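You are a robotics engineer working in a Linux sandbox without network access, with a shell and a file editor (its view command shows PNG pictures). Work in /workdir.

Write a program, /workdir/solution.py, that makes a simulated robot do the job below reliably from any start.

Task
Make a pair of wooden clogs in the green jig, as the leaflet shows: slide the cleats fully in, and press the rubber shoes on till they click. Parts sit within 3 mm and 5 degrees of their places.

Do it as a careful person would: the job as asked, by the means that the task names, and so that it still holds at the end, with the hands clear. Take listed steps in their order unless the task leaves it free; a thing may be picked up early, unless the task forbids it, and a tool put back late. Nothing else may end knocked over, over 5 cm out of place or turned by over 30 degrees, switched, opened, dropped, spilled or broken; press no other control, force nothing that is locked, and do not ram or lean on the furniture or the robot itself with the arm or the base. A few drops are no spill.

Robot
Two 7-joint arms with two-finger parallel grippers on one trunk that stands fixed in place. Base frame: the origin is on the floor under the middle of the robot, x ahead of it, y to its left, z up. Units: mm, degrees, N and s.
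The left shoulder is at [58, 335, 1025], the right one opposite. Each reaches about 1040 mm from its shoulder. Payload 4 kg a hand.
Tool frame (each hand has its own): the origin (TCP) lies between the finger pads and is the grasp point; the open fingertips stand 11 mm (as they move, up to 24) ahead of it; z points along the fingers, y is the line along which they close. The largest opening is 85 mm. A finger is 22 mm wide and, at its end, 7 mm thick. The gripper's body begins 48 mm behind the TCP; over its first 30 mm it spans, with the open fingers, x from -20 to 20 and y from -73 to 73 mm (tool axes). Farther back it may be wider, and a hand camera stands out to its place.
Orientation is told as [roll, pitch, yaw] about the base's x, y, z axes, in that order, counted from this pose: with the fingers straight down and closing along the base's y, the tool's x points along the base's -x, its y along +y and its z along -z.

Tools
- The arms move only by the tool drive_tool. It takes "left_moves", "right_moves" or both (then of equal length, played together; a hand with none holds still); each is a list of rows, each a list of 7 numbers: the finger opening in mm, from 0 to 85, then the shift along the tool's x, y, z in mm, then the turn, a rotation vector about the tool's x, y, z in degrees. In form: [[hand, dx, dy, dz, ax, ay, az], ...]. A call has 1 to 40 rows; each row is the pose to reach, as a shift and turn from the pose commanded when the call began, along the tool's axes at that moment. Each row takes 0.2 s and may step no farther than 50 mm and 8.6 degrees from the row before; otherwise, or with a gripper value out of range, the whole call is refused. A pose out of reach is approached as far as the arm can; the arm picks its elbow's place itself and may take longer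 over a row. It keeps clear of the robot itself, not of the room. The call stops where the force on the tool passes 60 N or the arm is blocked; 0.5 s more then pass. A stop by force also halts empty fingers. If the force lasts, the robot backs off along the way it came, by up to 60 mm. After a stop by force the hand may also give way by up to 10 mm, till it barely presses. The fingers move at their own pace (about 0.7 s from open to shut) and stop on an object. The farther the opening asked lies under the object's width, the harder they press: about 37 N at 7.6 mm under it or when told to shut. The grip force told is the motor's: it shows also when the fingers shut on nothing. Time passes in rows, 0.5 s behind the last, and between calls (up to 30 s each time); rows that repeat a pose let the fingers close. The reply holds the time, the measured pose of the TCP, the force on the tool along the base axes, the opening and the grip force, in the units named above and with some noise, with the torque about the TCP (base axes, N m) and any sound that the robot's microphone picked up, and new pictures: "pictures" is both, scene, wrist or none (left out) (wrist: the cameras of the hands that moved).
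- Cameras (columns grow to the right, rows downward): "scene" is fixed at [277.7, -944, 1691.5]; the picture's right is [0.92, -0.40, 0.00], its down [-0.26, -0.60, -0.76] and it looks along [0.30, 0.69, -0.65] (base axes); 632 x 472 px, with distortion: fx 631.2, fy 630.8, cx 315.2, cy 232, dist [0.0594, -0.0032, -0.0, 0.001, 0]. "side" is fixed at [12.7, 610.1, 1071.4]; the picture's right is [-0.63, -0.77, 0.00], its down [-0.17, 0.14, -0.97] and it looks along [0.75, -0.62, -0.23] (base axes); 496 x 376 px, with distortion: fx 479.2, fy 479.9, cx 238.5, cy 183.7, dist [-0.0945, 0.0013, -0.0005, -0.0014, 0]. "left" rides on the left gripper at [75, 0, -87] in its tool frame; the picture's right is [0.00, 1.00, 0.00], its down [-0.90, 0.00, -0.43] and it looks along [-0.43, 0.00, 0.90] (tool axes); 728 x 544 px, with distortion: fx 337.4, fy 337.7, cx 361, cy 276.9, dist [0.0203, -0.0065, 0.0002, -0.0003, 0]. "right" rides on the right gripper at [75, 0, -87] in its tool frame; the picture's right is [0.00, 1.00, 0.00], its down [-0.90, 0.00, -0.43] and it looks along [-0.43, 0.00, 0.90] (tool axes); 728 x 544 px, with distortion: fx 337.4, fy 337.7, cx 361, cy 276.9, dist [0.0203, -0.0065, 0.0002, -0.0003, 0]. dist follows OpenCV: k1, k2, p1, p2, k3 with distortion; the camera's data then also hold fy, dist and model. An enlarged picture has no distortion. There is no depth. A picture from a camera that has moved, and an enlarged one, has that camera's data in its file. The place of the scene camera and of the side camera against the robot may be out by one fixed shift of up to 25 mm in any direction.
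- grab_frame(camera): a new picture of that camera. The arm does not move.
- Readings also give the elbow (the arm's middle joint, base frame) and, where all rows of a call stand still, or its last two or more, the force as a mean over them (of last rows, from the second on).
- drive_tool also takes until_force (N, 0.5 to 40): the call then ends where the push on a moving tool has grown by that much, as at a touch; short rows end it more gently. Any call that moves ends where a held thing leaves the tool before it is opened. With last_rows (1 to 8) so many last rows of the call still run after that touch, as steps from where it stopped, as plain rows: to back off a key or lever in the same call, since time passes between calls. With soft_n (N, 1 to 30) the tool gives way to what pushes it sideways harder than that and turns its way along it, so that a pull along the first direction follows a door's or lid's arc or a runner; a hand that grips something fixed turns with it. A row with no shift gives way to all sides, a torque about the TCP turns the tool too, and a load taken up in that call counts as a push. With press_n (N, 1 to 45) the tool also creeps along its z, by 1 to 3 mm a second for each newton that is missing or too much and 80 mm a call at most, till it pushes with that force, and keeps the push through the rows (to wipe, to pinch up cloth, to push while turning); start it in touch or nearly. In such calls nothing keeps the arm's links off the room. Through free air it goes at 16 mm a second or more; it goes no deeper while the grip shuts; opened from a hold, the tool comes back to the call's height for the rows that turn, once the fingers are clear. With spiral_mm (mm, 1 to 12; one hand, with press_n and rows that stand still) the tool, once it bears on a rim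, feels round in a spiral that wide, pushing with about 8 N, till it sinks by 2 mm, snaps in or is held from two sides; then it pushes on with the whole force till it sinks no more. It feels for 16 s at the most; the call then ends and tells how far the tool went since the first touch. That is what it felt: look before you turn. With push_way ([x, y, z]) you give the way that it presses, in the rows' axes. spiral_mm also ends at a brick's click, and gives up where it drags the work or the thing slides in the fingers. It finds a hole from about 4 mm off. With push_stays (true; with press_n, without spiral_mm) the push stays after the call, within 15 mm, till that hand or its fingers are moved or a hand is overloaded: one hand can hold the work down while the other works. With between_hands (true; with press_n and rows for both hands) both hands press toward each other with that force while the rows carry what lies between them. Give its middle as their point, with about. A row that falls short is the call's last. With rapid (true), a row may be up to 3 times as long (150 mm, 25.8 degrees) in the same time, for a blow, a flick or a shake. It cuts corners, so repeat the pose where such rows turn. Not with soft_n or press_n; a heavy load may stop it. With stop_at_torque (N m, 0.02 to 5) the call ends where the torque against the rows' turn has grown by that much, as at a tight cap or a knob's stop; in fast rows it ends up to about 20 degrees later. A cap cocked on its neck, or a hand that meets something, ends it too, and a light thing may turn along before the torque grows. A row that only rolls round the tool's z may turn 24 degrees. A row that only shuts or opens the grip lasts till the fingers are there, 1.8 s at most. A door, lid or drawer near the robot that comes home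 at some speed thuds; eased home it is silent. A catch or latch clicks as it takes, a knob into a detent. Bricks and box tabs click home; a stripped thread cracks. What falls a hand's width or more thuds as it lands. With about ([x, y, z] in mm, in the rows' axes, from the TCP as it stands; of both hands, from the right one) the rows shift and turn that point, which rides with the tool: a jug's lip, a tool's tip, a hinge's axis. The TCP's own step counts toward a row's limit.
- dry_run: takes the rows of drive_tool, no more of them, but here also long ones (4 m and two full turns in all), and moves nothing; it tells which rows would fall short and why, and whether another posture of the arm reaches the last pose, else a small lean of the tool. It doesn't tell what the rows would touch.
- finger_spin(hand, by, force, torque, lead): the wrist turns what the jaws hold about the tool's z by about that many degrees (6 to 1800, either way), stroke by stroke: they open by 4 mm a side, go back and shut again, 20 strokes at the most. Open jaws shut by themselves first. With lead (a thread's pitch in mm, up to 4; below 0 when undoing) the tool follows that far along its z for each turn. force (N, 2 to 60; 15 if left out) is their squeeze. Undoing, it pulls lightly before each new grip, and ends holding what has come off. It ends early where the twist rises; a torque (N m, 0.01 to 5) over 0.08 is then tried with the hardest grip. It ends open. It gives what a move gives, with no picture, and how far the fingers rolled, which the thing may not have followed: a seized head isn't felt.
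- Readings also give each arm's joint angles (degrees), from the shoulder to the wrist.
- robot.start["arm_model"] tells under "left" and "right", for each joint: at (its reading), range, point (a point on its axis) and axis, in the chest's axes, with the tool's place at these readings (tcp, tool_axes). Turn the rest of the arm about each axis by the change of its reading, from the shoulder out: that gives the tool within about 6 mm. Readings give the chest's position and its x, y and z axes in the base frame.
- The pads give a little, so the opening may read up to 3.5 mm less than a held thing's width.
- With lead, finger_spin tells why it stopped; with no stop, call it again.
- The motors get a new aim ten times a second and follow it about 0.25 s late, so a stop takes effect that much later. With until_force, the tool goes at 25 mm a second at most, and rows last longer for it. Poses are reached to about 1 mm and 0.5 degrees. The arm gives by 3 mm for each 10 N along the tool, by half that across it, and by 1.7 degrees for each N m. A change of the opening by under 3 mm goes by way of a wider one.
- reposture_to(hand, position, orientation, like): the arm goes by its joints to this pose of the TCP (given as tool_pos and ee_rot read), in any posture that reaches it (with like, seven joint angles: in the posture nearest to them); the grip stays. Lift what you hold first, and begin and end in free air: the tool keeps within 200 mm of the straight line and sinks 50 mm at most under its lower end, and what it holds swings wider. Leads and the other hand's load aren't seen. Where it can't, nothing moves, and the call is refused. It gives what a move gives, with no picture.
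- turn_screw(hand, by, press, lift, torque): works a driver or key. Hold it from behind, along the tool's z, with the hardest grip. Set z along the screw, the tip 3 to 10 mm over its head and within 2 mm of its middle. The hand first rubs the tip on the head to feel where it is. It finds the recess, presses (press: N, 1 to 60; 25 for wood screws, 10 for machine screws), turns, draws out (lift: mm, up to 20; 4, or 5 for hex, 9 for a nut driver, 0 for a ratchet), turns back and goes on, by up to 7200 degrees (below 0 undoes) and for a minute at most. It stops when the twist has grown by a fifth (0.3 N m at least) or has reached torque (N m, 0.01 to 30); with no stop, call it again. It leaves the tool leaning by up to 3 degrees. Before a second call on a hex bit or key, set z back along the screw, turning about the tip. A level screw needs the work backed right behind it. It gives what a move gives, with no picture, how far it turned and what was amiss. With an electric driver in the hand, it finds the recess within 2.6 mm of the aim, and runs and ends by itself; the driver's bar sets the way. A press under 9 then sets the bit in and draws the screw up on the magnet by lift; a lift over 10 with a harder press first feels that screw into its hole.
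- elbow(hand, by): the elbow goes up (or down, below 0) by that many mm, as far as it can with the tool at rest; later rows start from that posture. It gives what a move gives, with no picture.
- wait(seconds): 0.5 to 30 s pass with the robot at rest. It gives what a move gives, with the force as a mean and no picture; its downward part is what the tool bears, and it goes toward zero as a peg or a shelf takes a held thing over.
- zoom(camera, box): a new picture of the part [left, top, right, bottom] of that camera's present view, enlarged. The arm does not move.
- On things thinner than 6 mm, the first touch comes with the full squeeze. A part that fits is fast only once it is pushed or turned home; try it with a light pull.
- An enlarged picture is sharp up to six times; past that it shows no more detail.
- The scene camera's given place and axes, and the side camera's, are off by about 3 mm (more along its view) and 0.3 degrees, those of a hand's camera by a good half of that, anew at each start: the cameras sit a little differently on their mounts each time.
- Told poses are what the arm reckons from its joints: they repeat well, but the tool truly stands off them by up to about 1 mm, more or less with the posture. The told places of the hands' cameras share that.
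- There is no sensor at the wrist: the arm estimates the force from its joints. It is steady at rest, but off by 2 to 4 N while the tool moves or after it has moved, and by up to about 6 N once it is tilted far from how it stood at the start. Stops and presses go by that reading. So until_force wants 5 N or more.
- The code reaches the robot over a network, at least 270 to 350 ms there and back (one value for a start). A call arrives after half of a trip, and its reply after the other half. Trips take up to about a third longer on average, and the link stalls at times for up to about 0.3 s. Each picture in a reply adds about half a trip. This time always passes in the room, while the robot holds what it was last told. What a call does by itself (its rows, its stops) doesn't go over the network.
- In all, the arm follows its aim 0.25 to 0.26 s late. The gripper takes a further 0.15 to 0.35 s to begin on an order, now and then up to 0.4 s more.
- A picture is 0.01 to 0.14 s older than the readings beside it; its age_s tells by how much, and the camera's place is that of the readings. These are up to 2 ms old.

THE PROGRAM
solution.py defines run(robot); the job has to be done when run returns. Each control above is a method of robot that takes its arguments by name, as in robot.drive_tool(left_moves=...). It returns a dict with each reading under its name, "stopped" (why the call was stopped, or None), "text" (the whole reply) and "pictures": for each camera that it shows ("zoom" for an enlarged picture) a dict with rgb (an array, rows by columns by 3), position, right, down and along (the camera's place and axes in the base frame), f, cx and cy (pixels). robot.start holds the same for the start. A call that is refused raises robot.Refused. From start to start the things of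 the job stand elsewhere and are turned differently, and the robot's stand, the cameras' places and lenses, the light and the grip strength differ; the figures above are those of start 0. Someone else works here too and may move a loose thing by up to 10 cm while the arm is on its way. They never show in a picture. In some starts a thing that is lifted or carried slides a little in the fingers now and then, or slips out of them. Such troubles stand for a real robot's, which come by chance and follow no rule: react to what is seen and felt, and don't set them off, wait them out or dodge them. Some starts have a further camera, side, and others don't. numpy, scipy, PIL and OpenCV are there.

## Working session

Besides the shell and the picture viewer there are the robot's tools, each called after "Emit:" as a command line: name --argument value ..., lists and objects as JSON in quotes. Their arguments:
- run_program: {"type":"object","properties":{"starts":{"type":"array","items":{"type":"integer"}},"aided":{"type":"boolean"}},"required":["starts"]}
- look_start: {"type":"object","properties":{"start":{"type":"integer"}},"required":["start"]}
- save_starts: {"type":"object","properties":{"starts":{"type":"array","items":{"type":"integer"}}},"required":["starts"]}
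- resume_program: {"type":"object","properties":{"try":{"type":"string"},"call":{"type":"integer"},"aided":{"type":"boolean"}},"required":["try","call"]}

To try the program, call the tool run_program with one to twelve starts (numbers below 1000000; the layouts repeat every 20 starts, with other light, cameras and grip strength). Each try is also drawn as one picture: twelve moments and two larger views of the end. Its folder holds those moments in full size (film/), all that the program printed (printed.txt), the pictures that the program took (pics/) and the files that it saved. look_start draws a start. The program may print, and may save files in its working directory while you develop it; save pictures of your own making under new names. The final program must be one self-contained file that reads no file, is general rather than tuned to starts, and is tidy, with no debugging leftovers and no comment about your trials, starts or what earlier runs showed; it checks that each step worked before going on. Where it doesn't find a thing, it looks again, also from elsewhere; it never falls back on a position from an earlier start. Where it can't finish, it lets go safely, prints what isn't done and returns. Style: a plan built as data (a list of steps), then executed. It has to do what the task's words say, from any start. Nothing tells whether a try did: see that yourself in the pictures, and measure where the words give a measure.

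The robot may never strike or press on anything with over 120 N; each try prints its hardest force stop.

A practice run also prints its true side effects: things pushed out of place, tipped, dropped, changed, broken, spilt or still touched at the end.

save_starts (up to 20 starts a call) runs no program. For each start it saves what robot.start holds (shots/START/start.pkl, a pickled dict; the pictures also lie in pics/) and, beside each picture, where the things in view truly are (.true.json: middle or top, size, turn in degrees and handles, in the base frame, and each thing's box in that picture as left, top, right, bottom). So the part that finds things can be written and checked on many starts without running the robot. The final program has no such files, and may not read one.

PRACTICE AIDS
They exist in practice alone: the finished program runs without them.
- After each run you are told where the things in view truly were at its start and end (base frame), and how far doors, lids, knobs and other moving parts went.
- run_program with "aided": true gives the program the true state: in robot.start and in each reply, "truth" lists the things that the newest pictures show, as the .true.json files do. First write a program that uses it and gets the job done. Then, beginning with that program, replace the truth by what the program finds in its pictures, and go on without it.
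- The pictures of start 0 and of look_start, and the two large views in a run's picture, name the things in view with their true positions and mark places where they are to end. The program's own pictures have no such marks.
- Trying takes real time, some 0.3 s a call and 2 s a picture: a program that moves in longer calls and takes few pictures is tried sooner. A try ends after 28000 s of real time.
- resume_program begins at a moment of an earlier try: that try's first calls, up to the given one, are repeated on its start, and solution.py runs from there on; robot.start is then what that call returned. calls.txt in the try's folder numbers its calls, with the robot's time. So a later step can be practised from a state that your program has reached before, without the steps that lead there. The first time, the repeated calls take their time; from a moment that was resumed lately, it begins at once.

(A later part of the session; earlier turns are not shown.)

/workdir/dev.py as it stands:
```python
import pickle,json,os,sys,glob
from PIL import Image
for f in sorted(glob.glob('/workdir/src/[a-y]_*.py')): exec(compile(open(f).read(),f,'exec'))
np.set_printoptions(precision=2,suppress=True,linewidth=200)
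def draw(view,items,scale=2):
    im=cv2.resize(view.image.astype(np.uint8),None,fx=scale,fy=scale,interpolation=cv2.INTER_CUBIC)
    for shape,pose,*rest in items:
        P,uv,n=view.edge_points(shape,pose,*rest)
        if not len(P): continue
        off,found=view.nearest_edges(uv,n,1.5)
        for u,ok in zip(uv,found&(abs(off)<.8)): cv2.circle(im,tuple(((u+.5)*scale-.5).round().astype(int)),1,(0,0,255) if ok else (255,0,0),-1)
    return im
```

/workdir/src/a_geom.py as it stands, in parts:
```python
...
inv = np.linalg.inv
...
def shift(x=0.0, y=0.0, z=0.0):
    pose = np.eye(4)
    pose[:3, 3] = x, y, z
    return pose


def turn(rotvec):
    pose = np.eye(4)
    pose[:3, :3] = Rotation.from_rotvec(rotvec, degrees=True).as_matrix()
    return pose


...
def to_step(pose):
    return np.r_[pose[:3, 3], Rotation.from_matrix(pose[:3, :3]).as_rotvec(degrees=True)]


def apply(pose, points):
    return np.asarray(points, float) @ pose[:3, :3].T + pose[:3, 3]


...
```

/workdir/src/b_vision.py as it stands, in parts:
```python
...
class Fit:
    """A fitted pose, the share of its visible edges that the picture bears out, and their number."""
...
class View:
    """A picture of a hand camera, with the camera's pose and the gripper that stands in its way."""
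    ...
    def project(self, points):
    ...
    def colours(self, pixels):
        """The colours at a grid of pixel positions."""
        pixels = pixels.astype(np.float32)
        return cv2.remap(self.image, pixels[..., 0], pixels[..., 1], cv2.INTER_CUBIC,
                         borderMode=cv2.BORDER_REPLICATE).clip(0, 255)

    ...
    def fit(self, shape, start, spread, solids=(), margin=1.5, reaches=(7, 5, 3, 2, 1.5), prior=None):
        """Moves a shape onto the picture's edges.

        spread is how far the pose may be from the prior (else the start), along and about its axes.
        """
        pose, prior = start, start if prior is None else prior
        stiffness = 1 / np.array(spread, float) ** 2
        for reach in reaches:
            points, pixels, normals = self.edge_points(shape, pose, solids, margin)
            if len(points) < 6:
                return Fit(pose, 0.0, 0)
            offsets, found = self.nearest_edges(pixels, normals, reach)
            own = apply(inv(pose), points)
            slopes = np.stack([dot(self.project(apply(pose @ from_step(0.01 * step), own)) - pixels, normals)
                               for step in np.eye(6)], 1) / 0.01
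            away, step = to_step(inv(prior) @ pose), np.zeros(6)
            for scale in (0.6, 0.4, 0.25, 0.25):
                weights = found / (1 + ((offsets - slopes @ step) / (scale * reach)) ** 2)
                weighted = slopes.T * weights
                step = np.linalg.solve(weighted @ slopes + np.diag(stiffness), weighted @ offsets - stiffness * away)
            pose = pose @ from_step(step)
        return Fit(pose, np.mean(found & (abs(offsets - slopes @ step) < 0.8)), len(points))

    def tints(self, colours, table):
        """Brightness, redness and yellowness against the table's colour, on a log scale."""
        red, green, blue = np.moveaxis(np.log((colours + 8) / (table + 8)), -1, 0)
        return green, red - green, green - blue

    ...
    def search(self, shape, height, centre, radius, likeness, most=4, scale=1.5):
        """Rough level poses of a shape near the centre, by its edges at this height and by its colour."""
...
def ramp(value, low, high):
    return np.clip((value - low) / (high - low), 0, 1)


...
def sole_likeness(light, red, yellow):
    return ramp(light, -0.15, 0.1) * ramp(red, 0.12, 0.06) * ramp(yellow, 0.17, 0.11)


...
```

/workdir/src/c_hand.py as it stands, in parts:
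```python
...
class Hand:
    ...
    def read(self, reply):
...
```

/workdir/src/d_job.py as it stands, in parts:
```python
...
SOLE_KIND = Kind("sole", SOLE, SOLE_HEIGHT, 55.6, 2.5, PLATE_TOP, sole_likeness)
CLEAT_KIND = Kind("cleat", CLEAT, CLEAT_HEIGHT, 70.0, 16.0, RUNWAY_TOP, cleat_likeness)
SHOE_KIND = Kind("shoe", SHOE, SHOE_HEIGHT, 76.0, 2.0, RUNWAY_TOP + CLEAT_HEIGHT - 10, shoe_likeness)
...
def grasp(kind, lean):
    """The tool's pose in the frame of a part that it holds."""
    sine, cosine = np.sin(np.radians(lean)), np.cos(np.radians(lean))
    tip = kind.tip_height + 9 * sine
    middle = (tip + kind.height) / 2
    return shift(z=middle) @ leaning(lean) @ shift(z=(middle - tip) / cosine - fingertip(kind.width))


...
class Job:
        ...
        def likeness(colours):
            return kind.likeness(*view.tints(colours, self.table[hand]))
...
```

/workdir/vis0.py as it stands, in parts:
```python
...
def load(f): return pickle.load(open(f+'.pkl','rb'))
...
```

```bash
cd /workdir && cat >> dev.py <<'EOF'
def views(run):
    cs=sorted(glob.glob(f'/workdir/runs/{run}/c[0-9]*.pkl')); ps=[p for p in sorted(glob.glob(f'/workdir/runs/{run}/pics/*.png')) if not os.path.basename(p).startswith('000')]
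    out={}
    for c,p in zip(cs,ps):
        d=pickle.load(open(c,'rb'))
        pic=dict(rgb=np.array(Image.open(p).convert('RGB')),f=d['focal'][0],fy=d['focal'][1],cx=d['centre'][0],cy=d['centre'][1],dist=d['dist'])
        v=View(pic,d['camera'],d['gripper']); v.d=d; out[int(os.path.basename(c)[1:-4])]=v
    return out
EOF
cat > t1.py <<'EOF'
exec(open('dev.py').read())
import time
V=views('008_start7')
tab={'left':np.array([187.58,167.54,142.86]),'right':np.array([168.81,148.76,125.47])}
for n,k,c in [(18,SOLE_KIND,(658,-373)),(34,SOLE_KIND,(672,314)),(50,CLEAT_KIND,(650,203)),(76,CLEAT_KIND,(587,198)),(103,CLEAT_KIND,(570,-260)),(133,CLEAT_KIND,(632,-263)),(159,SHOE_KIND,(695,-267)),(188,SHOE_KIND,(757,-270)),(217,SHOE_KIND,(712,215)),(247,SHOE_KIND,(497,195))]:
    v=V[n]; t=time.time()
    like=lambda c_: k.likeness(*v.tints(c_,tab[v.d['side']]))
    st=v.search(k.shape,k.height-.5,np.r_[c,748.5],160,like,most=5)
    print(n,k.name,time.time()-t)
    for s in st:
        f=v.fit(k.shape,s,(5,5,2,.3,.3,5),reaches=(7,5,3,2,1.5))
        g=np.array([[(x,y,k.height) for x in (-4,0,4)] for y in range(-24,25,8)],float)
        P=apply(f.pose,g.reshape(-1,3)); col=v.colours(v.project(P)[None])[0]
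        print('  ',to_step(s)[[0,1,5]],to_step(f.pose)[[0,1,2,5]],round(f.support,2),f.count,np.median(v.tints(col,tab[v.d['side']]),axis=1),like(col).mean().round(2))
EOF
python3 t1.py
```

```text
18 sole 0.5389523506164551
   [ 658.5  -374.     -2.88] [ 658.15 -373.64  748.68   -3.14] 1.0 203 [0.21 0.02 0.05] 1.0
   [ 657.   -386.      0.02] [ 657.53 -385.43  748.81   -3.1 ] 0.55 203 [0.17 0.03 0.05] 0.73
   [ 658.5  -362.     -2.88] [ 658.78 -362.02  748.67   -3.13] 0.49 203 [0.16 0.02 0.03] 0.86
   [ 646.5  -372.5    -2.88] [ 646.31 -372.88  748.5    -3.06] 0.38 199 [0.23 0.02 0.05] 1.0
   [ 658.5  -350.      0.02] [ 659.67 -346.28  748.72   -3.16] 0.39 183 [0.21 0.01 0.03] 0.65
34 sole 0.5175876617431641
   [672.5  314.5    5.83] [671.98 314.55 748.41   5.27] 1.0 201 [-0.04  0.03  0.06] 0.47
   [671.   326.5    5.83] [670.81 326.74 748.35   5.47] 0.52 201 [-0.1   0.04  0.09] 0.28
   [672.5  302.5    5.83] [673.12 302.05 748.29   5.51] 0.48 201 [-0.06  0.03  0.05] 0.42
   [660.5  314.5    5.83] [660.5  313.63 748.55   5.12] 0.41 197 [-0.08  0.03  0.07] 0.39
   [684.5  316.     5.83] [683.57 315.63 748.54   5.37] 0.35 218 [0.02 0.02 0.05] 0.57
50 cleat 0.243927001953125
   [652. 205.   5.] [650.48 203.91 748.82   5.08] 0.99 192 [-0.74  0.39  0.38] 1.0
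   [602.5 199.    5. ] [600.26 198.87 744.4    5.68] 0.48 180 [-1.47  0.47  0.56] 1.0
   [650.5 217.    5. ] [649.8  214.11 749.51   5.08] 0.76 192 [-0.83  0.39  0.41] 1.0
   [652. 193.   5.] [651.45 193.98 749.12   5.02] 0.82 192 [-0.67  0.38  0.36] 1.0
   [664.  203.5  -5. ] [662.28 201.99 744.81  -3.92] 0.35 158 [-1.25  0.38  0.36] 1.0
76 cleat 0.23204469680786133
   [589.  198.5   5. ] [587.79 198.68 749.52   5.25] 0.86 192 [-0.62  0.37  0.37] 1.0
   [587.5 210.5   5. ] [586.51 215.89 750.4    5.21] 0.57 192 [-0.77  0.39  0.4 ] 0.91
   [601. 200.   5.] [601.01 199.77 747.65   6.7 ] 0.38 158 [-1.24  0.39  0.4 ] 0.84
   [589.  186.5   5. ] [588.83 188.55 749.94   5.28] 0.68 192 [-0.58  0.36  0.36] 0.99
   [586.  222.5   5. ] [585.12 221.46 748.38   3.46] 0.32 191 [-0.79  0.39  0.38] 0.81
103 cleat 0.23212814331054688
   [ 632. -264.   -5.] [ 632.27 -263.79  749.01   -3.17] 1.0 158 [-0.1   0.33  0.35] 1.0
   [ 570.5 -261.    -5. ] [ 569.58 -260.37  749.28   -3.18] 0.88 192 [-0.37  0.37  0.31] 1.0
   [ 570.5 -249.     0. ] [ 570.47 -250.83  750.93   -3.03] 0.73 192 [-0.39  0.36  0.33] 1.0
   [ 569. -273.   -5.] [ 569.02 -273.    749.85   -3.27] 0.64 192 [-0.32  0.36  0.3 ] 0.86
   [ 632. -252.    0.] [ 632.32 -253.72  749.94   -2.06] 0.47 158 [-0.07  0.32  0.33] 1.0
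133 cleat 0.23981475830078125
   [ 632.5 -264.    -5. ] [ 632.46 -263.93  748.86   -3.07] 0.9 192 [-0.28  0.35  0.33] 1.0
   [ 632.5 -276.    -5. ] [ 631.96 -275.95  749.3    -3.02] 0.65 192 [-0.25  0.34  0.32] 0.86
   [ 632.5 -252.     0. ] [ 633.09 -254.09  749.27   -3.06] 0.71 192 [-0.3   0.36  0.34] 1.0
   [ 643. -258.   15.] [ 643.35 -260.02  748.26   18.04] 0.27 158 [-1.2   0.37  0.34] 0.96
   [ 643. -270.   15.] [ 643.04 -271.79  748.89   14.15] 0.23 192 [-1.13  0.39  0.38] 0.86
159 shoe 0.24952411651611328
   [ 695.5 -268.    -5. ] [ 695.01 -267.11  747.76   -2.68] 0.87 131 [-0.8  -0.05 -0.13] 1.0
   [ 758.5 -271.    -5. ] [ 757.9  -270.41  748.73   -3.07] 1.0 94 [-0.88 -0.04 -0.11] 0.99
   [ 695.5 -256.     0. ] [ 695.18 -254.04  746.14   -2.89] 0.77 131 [-0.85 -0.05 -0.12] 1.0
   [ 694. -280.   -5.] [ 693.84 -279.99  746.08   -2.93] 0.7 131 [-0.76 -0.05 -0.13] 1.0
   [ 758.5 -259.    -5. ] [ 758.29 -258.74  750.34   -3.04] 0.78 94 [-0.78 -0.05 -0.13] 0.94
188 shoe 0.23563385009765625
   [ 718.5 -320.5  -10. ] [ 718.34 -320.9   746.8    -8.67] 0.97 74 [-0.69 -0.06 -0.13] 0.77
   [ 721.5 -305.5  -10. ] [ 720.77 -304.74  746.76   -8.64] 0.68 99 [-0.68 -0.06 -0.13] 0.82
   [ 721.5 -293.5   -5. ] [ 722.39 -294.36  746.82   -8.67] 0.56 114 [-0.66 -0.05 -0.13] 0.71
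   [ 762.  -110.5  -80. ] [ 762.54 -109.59  748.38  -82.02] 0.32 96 [-0.82 -0.28  0.14] 1.0
   [ 763.5 -125.5  -80. ] [ 764.09 -127.    747.89  -82.09] 0.34 122 [-0.17  0.   -0.01] 0.16
217 shoe 0.2322080135345459
   [712.5 215.5   5. ] [711.97 215.39 747.09   6.  ] 0.99 131 [-1.03 -0.04 -0.1 ] 1.0
   [775.5 223.    5. ] [774.76 222.46 748.24   6.39] 0.99 94 [-0.8  -0.05 -0.09] 1.0
   [714.  203.5   5. ] [713.09 201.77 745.92   5.94] 0.78 131 [-0.95 -0.04 -0.1 ] 1.0
   [775.5 211.    5. ] [776.04 209.91 749.36   6.46] 0.77 94 [-0.76 -0.05 -0.11] 1.0
   [711.  227.5   5. ] [710.12 229.84 745.97   6.2 ] 0.71 131 [-1.06  0.   -0.04] 0.85
247 shoe 0.22956562042236328
   [455.5 165.5   0. ] [454.32 163.95 748.35  -1.62] 0.39 109 [-0.59 -0.06 -0.12] 0.73
   [455.5 149.    0. ] [454.18 147.86 748.15  -1.66] 0.35 85 [-0.66 -0.06 -0.11] 0.77
   [445. 179.  35.] [443.86 179.23 747.69  34.84] 0.23 114 [-0.55 -0.06 -0.12] 0.6
   [467.5 167.   15. ] [466.68 166.01 748.37  14.35] 0.27 112 [-0.41 -0.07 -0.13] 0.39
   [461.5 179.   20. ] [462.22 177.72 749.38  19.32] 0.3 127 [-0.42 -0.07 -0.12] 0.47
```

```bash
cd /workdir && python3 - <<'EOF'
s=open('src/b_vision.py').read()
s=s.replace('''        return Fit(pose, np.mean(found & (abs(offsets - slopes @ step) < 0.8)), len(points))
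''','''        # The edges that fix x and those that fix y count alike, however many there are of each.
        agree, fix_x = found & (abs(offsets - slopes @ step) < 0.8), abs(slopes[:, 0]) > abs(slopes[:, 1])
        shares = [agree[group].mean() for group in (fix_x, ~fix_x) if group.sum() > 2]
        return Fit(pose, sum(shares) / 2, len(points))
''')
s=s.replace("ramp(light, -0.15, 0.1) * ramp(red","ramp(light, -0.4, -0.1) * ramp(red")
open('src/b_vision.py','w').write(s)
EOF
python3 t1.py | awk '{print}' | cut -c1-90 | head -70
cat > t2.py <<'EOF'
exec(open('dev.py').read())
V=views('008_start7')
J=shift(707,-20,738.9)
for n,k in [(23,SOLE_KIND),(39,SOLE_KIND),(56,CLEAT_KIND),(82,CLEAT_KIND),(110,CLEAT_KIND),(139,CLEAT_KIND),(167,SHOE_KIND),(225,SHOE_KIND)]:
    v=V[n]; nom=v.d['pose']@inv(grasp(k,15))
    print(n,k.name)
    for m in (-1.2,):
      for sp in [(2,.5,2,.2,.2,.2),(3,.5,3,.3,6,.3)]:
        for d in [(0,0,0),(0,-3,0),(0,3,0),(3,0,0),(0,0,8),(0,0,-8)]:
            f=v.fit(k.shape,nom@shift(d[0],0,d[1])@shift(z=k.height/2)@turn(Y*d[2])@shift(z=-k.height/2),sp,margin=m)
            print('  ',sp[4],d,to_step(inv(nom)@f.pose),round(f.support,2),f.count)
EOF
python3 t2.py
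```

```text
18 sole 0.5512025356292725
   [ 658.5  -374.     -2.88] [ 658.15 -373.64  748.68   -3.14] 1.0 203 [0.21 0.02 0.05] 1.
   [ 657.   -386.      0.02] [ 657.53 -385.43  748.81   -3.1 ] 0.49 203 [0.17 0.03 0.05] 0
   [ 658.5  -362.     -2.88] [ 658.78 -362.02  748.67   -3.13] 0.4 203 [0.16 0.02 0.03] 0.
   [ 646.5  -372.5    -2.88] [ 646.31 -372.88  748.5    -3.06] 0.36 199 [0.23 0.02 0.05] 1
   [ 658.5  -350.      0.02] [ 659.67 -346.28  748.72   -3.16] 0.31 183 [0.21 0.01 0.03] 0
34 sole 0.5001003742218018
   [672.5  314.5    5.83] [671.98 314.55 748.41   5.27] 1.0 201 [-0.04  0.03  0.06] 0.96
   [671.   326.5    5.83] [670.81 326.74 748.35   5.47] 0.46 201 [-0.1   0.04  0.09] 0.69
   [672.5  302.5    5.83] [673.12 302.05 748.29   5.51] 0.4 201 [-0.06  0.03  0.05] 0.71
   [660.5  314.5    5.83] [660.5  313.63 748.55   5.12] 0.4 197 [-0.08  0.03  0.07] 0.96
   [684.5  316.     5.83] [683.57 315.63 748.54   5.37] 0.34 218 [0.02 0.02 0.05] 0.97
50 cleat 0.24205780029296875
   [652. 205.   5.] [650.48 203.91 748.82   5.08] 0.98 192 [-0.74  0.39  0.38] 1.0
   [602.5 199.    5. ] [600.26 198.87 744.4    5.68] 0.51 180 [-1.47  0.47  0.56] 1.0
   [650.5 217.    5. ] [649.8  214.11 749.51   5.08] 0.45 192 [-0.83  0.39  0.41] 1.0
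   [652. 193.   5.] [651.45 193.98 749.12   5.02] 0.59 192 [-0.67  0.38  0.36] 1.0
   [664.  203.5  -5. ] [662.28 201.99 744.81  -3.92] 0.29 158 [-1.25  0.38  0.36] 1.0
76 cleat 0.23419618606567383
   [589.  198.5   5. ] [587.79 198.68 749.52   5.25] 0.83 192 [-0.62  0.37  0.37] 1.0
   [587.5 210.5   5. ] [586.51 215.89 750.4    5.21] 0.35 192 [-0.77  0.39  0.4 ] 0.91
   [601. 200.   5.] [601.01 199.77 747.65   6.7 ] 0.36 158 [-1.24  0.39  0.4 ] 0.84
   [589.  186.5   5. ] [588.83 188.55 749.94   5.28] 0.53 192 [-0.58  0.36  0.36] 0.99
   [586.  222.5   5. ] [585.12 221.46 748.38   3.46] 0.2 191 [-0.79  0.39  0.38] 0.81
103 cleat 0.23051190376281738
   [ 632. -264.   -5.] [ 632.27 -263.79  749.01   -3.17] 1.0 158 [-0.1   0.33  0.35] 1.0
   [ 570.5 -261.    -5. ] [ 569.58 -260.37  749.28   -3.18] 0.86 192 [-0.37  0.37  0.31] 1
   [ 570.5 -249.     0. ] [ 570.47 -250.83  750.93   -3.03] 0.54 192 [-0.39  0.36  0.33] 1
   [ 569. -273.   -5.] [ 569.02 -273.    749.85   -3.27] 0.37 192 [-0.32  0.36  0.3 ] 0.86
   [ 632. -252.    0.] [ 632.32 -253.72  749.94   -2.06] 0.4 158 [-0.07  0.32  0.33] 1.0
133 cleat 0.23056435585021973
   [ 632.5 -264.    -5. ] [ 632.46 -263.93  748.86   -3.07] 0.91 192 [-0.28  0.35  0.33] 1
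   [ 632.5 -276.    -5. ] [ 631.96 -275.95  749.3    -3.02] 0.37 192 [-0.25  0.34  0.32] 0
   [ 632.5 -252.     0. ] [ 633.09 -254.09  749.27   -3.06] 0.53 192 [-0.3   0.36  0.34] 1
   [ 643. -258.   15.] [ 643.35 -260.02  748.26   18.04] 0.31 158 [-1.2   0.37  0.34] 0.96
   [ 643. -270.   15.] [ 643.04 -271.79  748.89   14.15] 0.19 192 [-1.13  0.39  0.38] 0.86
159 shoe 0.2331700325012207
   [ 695.5 -268.    -5. ] [ 695.01 -267.11  747.76   -2.68] 0.92 131 [-0.8  -0.05 -0.13] 1
   [ 758.5 -271.    -5. ] [ 757.9  -270.41  748.73   -3.07] 1.0 94 [-0.88 -0.04 -0.11] 0.9
   [ 695.5 -256.     0. ] [ 695.18 -254.04  746.14   -2.89] 0.66 131 [-0.85 -0.05 -0.12] 1
   [ 694. -280.   -5.] [ 693.84 -279.99  746.08   -2.93] 0.41 131 [-0.76 -0.05 -0.13] 1.0
   [ 758.5 -259.    -5. ] [ 758.29 -258.74  750.34   -3.04] 0.68 94 [-0.78 -0.05 -0.13] 0.
188 shoe 0.23159551620483398
   [ 718.5 -320.5  -10. ] [ 718.34 -320.9   746.8    -8.67] 0.9 74 [-0.69 -0.06 -0.13] 0.7
   [ 721.5 -305.5  -10. ] [ 720.77 -304.74  746.76   -8.64] 0.47 99 [-0.68 -0.06 -0.13] 0.
   [ 721.5 -293.5   -5. ] [ 722.39 -294.36  746.82   -8.67] 0.35 114 [-0.66 -0.05 -0.13] 0
   [ 762.  -110.5  -80. ] [ 762.54 -109.59  748.38  -82.02] 0.22 96 [-0.82 -0.28  0.14] 1.
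   [ 763.5 -125.5  -80. ] [ 764.09 -127.    747.89  -82.09] 0.36 122 [-0.17  0.   -0.01] 0
217 shoe 0.23402643203735352
   [712.5 215.5   5. ] [711.97 215.39 747.09   6.  ] 0.98 131 [-1.03 -0.04 -0.1 ] 1.0
   [775.5 223.    5. ] [774.76 222.46 748.24   6.39] 0.99 94 [-0.8  -0.05 -0.09] 1.0
   [714.  203.5   5. ] [713.09 201.77 745.92   5.94] 0.66 131 [-0.95 -0.04 -0.1 ] 1.0
   [775.5 211.    5. ] [776.04 209.91 749.36   6.46] 0.67 94 [-0.76 -0.05 -0.11] 1.0
   [711.  227.5   5. ] [710.12 229.84 745.97   6.2 ] 0.46 131 [-1.06  0.   -0.04] 0.85
247 shoe 0.23197650909423828
   [455.5 165.5   0. ] [454.32 163.95 748.35  -1.62] 0.62 109 [-0.59 -0.06 -0.12] 0.73
   [455.5 149.    0. ] [454.18 147.86 748.15  -1.66] 0.5 85 [-0.66 -0.06 -0.11] 0.77
   [445. 179.  35.] [443.86 179.23 747.69  34.84] 0.23 114 [-0.55 -0.06 -0.12] 0.6
   [467.5 167.   15. ] [466.68 166.01 748.37  14.35] 0.33 112 [-0.41 -0.07 -0.13] 0.39
   [461.5 179.   20. ] [462.22 177.72 749.38  19.32] 0.28 127 [-0.42 -0.07 -0.12] 0.47
23 sole
   0.2 (0, 0, 0) [ 0.04 -0.01 -0.2   0.01 -0.01 -0.04] 0.86 195
   0.2 (0, -3, 0) [ 0.04 -0.01 -0.2   0.01 -0.01 -0.04] 0.86 195
   0.2 (0, 3, 0) [ 0.04 -0.01 -0.19  0.01 -0.01 -0.04] 0.86 195
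   0.2 (3, 0, 0) [ 0.04 -0.01 -0.2   0.01 -0.01 -0.04] 0.86 195
   0.2 (0, 0, 8) [-1.43  0.68  0.8  -0.01  7.93 -0.  ] 0.31 187
   0.2 (0, 0, -8) [ 2.18 -0.02 -0.43 -0.   -7.77  0.03] 0.36 199
   6 (0, 0, 0) [ 0.04 -0.01 -0.2   0.01 -0.01 -0.05] 0.86 195
   6 (0, -3, 0) [ 0.04 -0.01 -0.2   0.01 -0.01 -0.05] 0.86 195
   6 (0, 3, 0) [ 0.04 -0.01 -0.2   0.01 -0.01 -0.05] 0.86 195
   6 (3, 0, 0) [ 0.04 -0.01 -0.2   0.01 -0.01 -0.05] 0.86 195
   6 (0, 0, 8) [-0.48 -0.18  2.9   0.03  2.28  0.05] 0.44 191
   6 (0, 0, -8) [ 1.62 -0.15 -2.52 -0.03 -5.03  0.09] 0.58 199
39 sole
   0.2 (0, 0, 0) [ 0.01  0.02  0.14 -0.08 -0.12 -0.02] 0.84 193
   0.2 (0, -3, 0) [ 0.01  0.03  0.13 -0.08 -0.12 -0.02] 0.85 193
   0.2 (0, 3, 0) [ 0.01  0.03  0.14 -0.08 -0.12 -0.02] 0.84 193
   0.2 (3, 0, 0) [ 1.37  0.26  1.46 -0.04  0.15 -0.15] 0.46 191
   0.2 (0, 0, 8) [-1.6  -0.38  0.93  0.01  7.93  0.05] 0.36 162
   0.2 (0, 0, -8) [ 2.19 -0.19 -0.7  -0.03 -7.74  0.11] 0.38 198
   6 (0, 0, 0) [ 0.    0.02  0.13 -0.14 -0.18 -0.02] 0.83 193
   6 (0, -3, 0) [ 0.    0.01  0.13 -0.15 -0.17 -0.01] 0.83 193
   6 (0, 3, 0) [ 0.    0.01  0.14 -0.14 -0.18 -0.01] 0.82 193
   6 (3, 0, 0) [ 1.59  0.16  1.31 -0.09  0.89 -0.1 ] 0.39 190
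   6 (0, 0, 8) [-0.48  0.26  3.25  0.01  2.31 -0.16] 0.5 163
   6 (0, 0, -8) [ 1.51 -0.13 -1.91  0.14 -5.18  0.24] 0.53 197
56 cleat
   0.2 (0, 0, 0) [-0.17 -0.01 -0.12  0.   -0.17  0.01] 0.66 192
   0.2 (0, -3, 0) [-0.3   0.   -0.58 -0.   -0.2   0.01] 0.85 192
   0.2 (0, 3, 0) [-0.1  -0.    0.13  0.01 -0.15  0.02] 0.65 192
   0.2 (3, 0, 0) [ 1.79 -0.02 -0.29  0.02 -0.03  0.07] 0.52 192
   0.2 (0, 0, 8) [-2.56  0.35  1.46 -0.03  7.97  0.  ] 0.45 192
   0.2 (0, 0, -8) [ 1.91  0.37 -2.26  0.   -8.02  0.04] 0.61 192
   6 (0, 0, 0) [-0.23 -0.02 -0.59 -0.06 -0.42 -0.03] 0.88 192
   6 (0, -3, 0) [-0.29 -0.01 -0.83 -0.01 -0.43  0.01] 0.85 192
   6 (0, 3, 0) [-0.1   0.   -0.06  0.01 -0.34  0.01] 0.69 192
   6 (3, 0, 0) [ 2.95 -0.01 -0.21  0.03 -1.98  0.07] 0.53 192
   6 (0, 0, 8) [-0.27 -0.01 -0.74 -0.02 -0.41  0.  ] 0.9 192
   6 (0, 0, -8) [-0.11  0.01 -0.12  0.01 -0.38 -0.  ] 0.71 192
82 cleat
   0.2 (0, 0, 0) [-0.74 -0.   -0.37 -0.01 -0.12 -0.01] 0.66 192
   0.2 (0, -3, 0) [-0.76 -0.   -0.45 -0.01 -0.13 -0.02] 0.71 192
   0.2 (0, 3, 0) [-0.71  0.   -0.3  -0.01 -0.12 -0.02] 0.62 192
   0.2 (3, 0, 0) [ 3.47 -0.05 -0.72  0.02 -0.09  0.06] 0.45 192
   0.2 (0, 0, 8) [-1.8   0.38  3.73 -0.04  7.75 -0.01] 0.32 192
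   0.2 (0, 0, -8) [ 1.24  0.48 -2.36 -0.01 -8.13  0.07] 0.62 192
   6 (0, 0, 0) [-0.73 -0.02 -0.53 -0.02 -0.33 -0.06] 0.82 192
   6 (0, -3, 0) [-0.74 -0.02 -0.58 -0.02 -0.34 -0.06] 0.86 192
   6 (0, 3, 0) [-0.72 -0.02 -0.51 -0.02 -0.32 -0.06] 0.82 192
   6 (3, 0, 0) [ 3.94 -0.07 -0.83  0.01 -1.19 -0.  ] 0.49 192
   6 (0, 0, 8) [-2.26  0.39  1.13 -0.05  6.49 -0.02] 0.5 192
   6 (0, 0, -8) [-0.73 -0.02 -0.55 -0.02 -0.36 -0.07] 0.82 192
110 cleat
   0.2 (0, 0, 0) [-0.74  0.03 -3.11  0.07 -0.18  0.15] 0.58 192
   0.2 (0, -3, 0) [-0.78  0.02 -3.19  0.06 -0.18  0.15] 0.68 192
   0.2 (0, 3, 0) [-0.7   0.02 -3.    0.06 -0.17  0.15] 0.56 192
   0.2 (3, 0, 0) [-0.36  0.41 -2.03  0.01 -0.13  0.11] 0.65 192
   0.2 (0, 0, 8) [-5.55  0.01 -3.04  0.01  7.93  0.02] 0.54 192
   0.2 (0, 0, -8) [ 0.69 -0.01 -6.18  0.07 -8.11  0.13] 0.59 192
   6 (0, 0, 0) [-0.68  0.03 -3.29  0.08 -0.48  0.18] 0.8 192
   6 (0, -3, 0) [-0.7   0.03 -3.36  0.08 -0.49  0.18] 0.84 192
   6 (0, 3, 0) [-0.66  0.03 -3.23  0.08 -0.47  0.18] 0.71 192
   6 (3, 0, 0) [-0.67  0.03 -3.28  0.08 -0.48  0.17] 0.8 192
   6 (0, 0, 8) [-2.71  0.01 -3.91 -0.01  2.64  0.05] 0.65 192
   6 (0, 0, -8) [-1.74 -0.2  -8.18  0.08 -5.31  0.08] 0.39 192
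139 cleat
   0.2 (0, 0, 0) [-0.09 -0.05 -0.32 -0.1  -0.12 -0.21] 0.68 192
   0.2 (0, -3, 0) [-0.12 -0.05 -0.41 -0.1  -0.13 -0.21] 0.79 192
   0.2 (0, 3, 0) [-0.06 -0.05 -0.23 -0.1  -0.11 -0.21] 0.64 192
   0.2 (3, 0, 0) [-0.08 -0.05 -0.29 -0.1  -0.13 -0.21] 0.65 192
   0.2 (0, 0, 8) [-4.8  -0.04 -1.14  0.03  7.94  0.08] 0.45 192
   0.2 (0, 0, -8) [ 1.42 -0.08 -3.46 -0.04 -8.18 -0.09] 0.58 192
   6 (0, 0, 0) [-0.07 -0.06 -0.46 -0.12 -0.31 -0.27] 0.85 192
   6 (0, -3, 0) [-0.09 -0.06 -0.51 -0.12 -0.32 -0.27] 0.85 192
   6 (0, 3, 0) [-2.16 -0.02 -1.23 -0.03  2.84 -0.12] 0.7 192
   6 (3, 0, 0) [ 2.09 -0.04 -0.44 -0.04 -3.9  -0.15] 0.66 192
   6 (0, 0, 8) [-2.17 -0.02 -1.26 -0.04  2.84 -0.12] 0.68 192
   6 (0, 0, -8) [-1.09 -0.14 -5.03 -0.09 -4.85 -0.24] 0.47 192
167 shoe
   0.2 (0, 0, 0) [-0.35 -0.04 -0.59 -0.14  0.09 -0.34] 0.9 131
   0.2 (0, -3, 0) [-0.38 -0.04 -0.66 -0.15  0.1  -0.34] 0.95 131
   0.2 (0, 3, 0) [-0.32 -0.03 -0.52 -0.14  0.08 -0.33] 0.88 131
   0.2 (3, 0, 0) [ 3.29 -0.02 -0.4  -0.07 -0.02 -0.24] 0.58 131
   0.2 (0, 0, 8) [-0.72  0.03  0.52 -0.1   7.97 -0.27] 0.5 122
   0.2 (0, 0, -8) [ 0.36 -0.03 -0.71 -0.12 -7.98 -0.2 ] 0.57 131
   6 (0, 0, 0) [-0.61 -0.06 -0.82 -0.17  0.96 -0.42] 0.94 131
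   6 (0, -3, 0) [-0.63 -0.06 -0.86 -0.17  0.97 -0.42] 0.94 131
   6 (0, 3, 0) [-0.59 -0.06 -0.78 -0.16  0.95 -0.42] 0.97 131
   6 (3, 0, 0) [ 3.87  0.05  0.23 -0.   -8.47 -0.03] 0.4 131
   6 (0, 0, 8) [-0.62 -0.06 -0.84 -0.2   1.02 -0.41] 0.94 131
   6 (0, 0, -8) [-0.6  -0.06 -0.81 -0.14  0.91 -0.43] 0.95 131
225 shoe
   0.2 (0, 0, 0) [-0.6   0.28 -2.01  0.08  0.05  0.15] 0.94 131
   0.2 (0, -3, 0) [-0.64  0.29 -2.11  0.08  0.06  0.16] 0.89 131
   0.2 (0, 3, 0) [-0.55  0.28 -1.9   0.08  0.05  0.16] 0.92 131
   0.2 (3, 0, 0) [ 3.97  0.43  1.33  0.03 -0.    0.1 ] 0.53 131
   0.2 (0, 0, 8) [-0.72 -0.09 -0.24  0.06  7.96  0.15] 0.55 125
   0.2 (0, 0, -8) [ 1.65 -0.06  0.51  0.07 -7.91  0.11] 0.64 131
   6 (0, 0, 0) [-0.87  0.33 -2.19  0.1   1.39  0.31] 0.88 131
   6 (0, -3, 0) [-0.89  0.33 -2.24  0.1   1.39  0.31] 0.9 131
   6 (0, 3, 0) [-0.85  0.32 -2.16  0.11  1.32  0.3 ] 0.88 131
   6 (3, 0, 0) [ 1.89  0.53  6.82  0.04 14.15  0.23] 0.58 94
   6 (0, 0, 8) [-0.89  0.33 -2.2   0.12  1.52  0.3 ] 0.89 131
   6 (0, 0, -8) [-0.85  0.32 -2.2   0.09  1.17  0.3 ] 0.88 131
```

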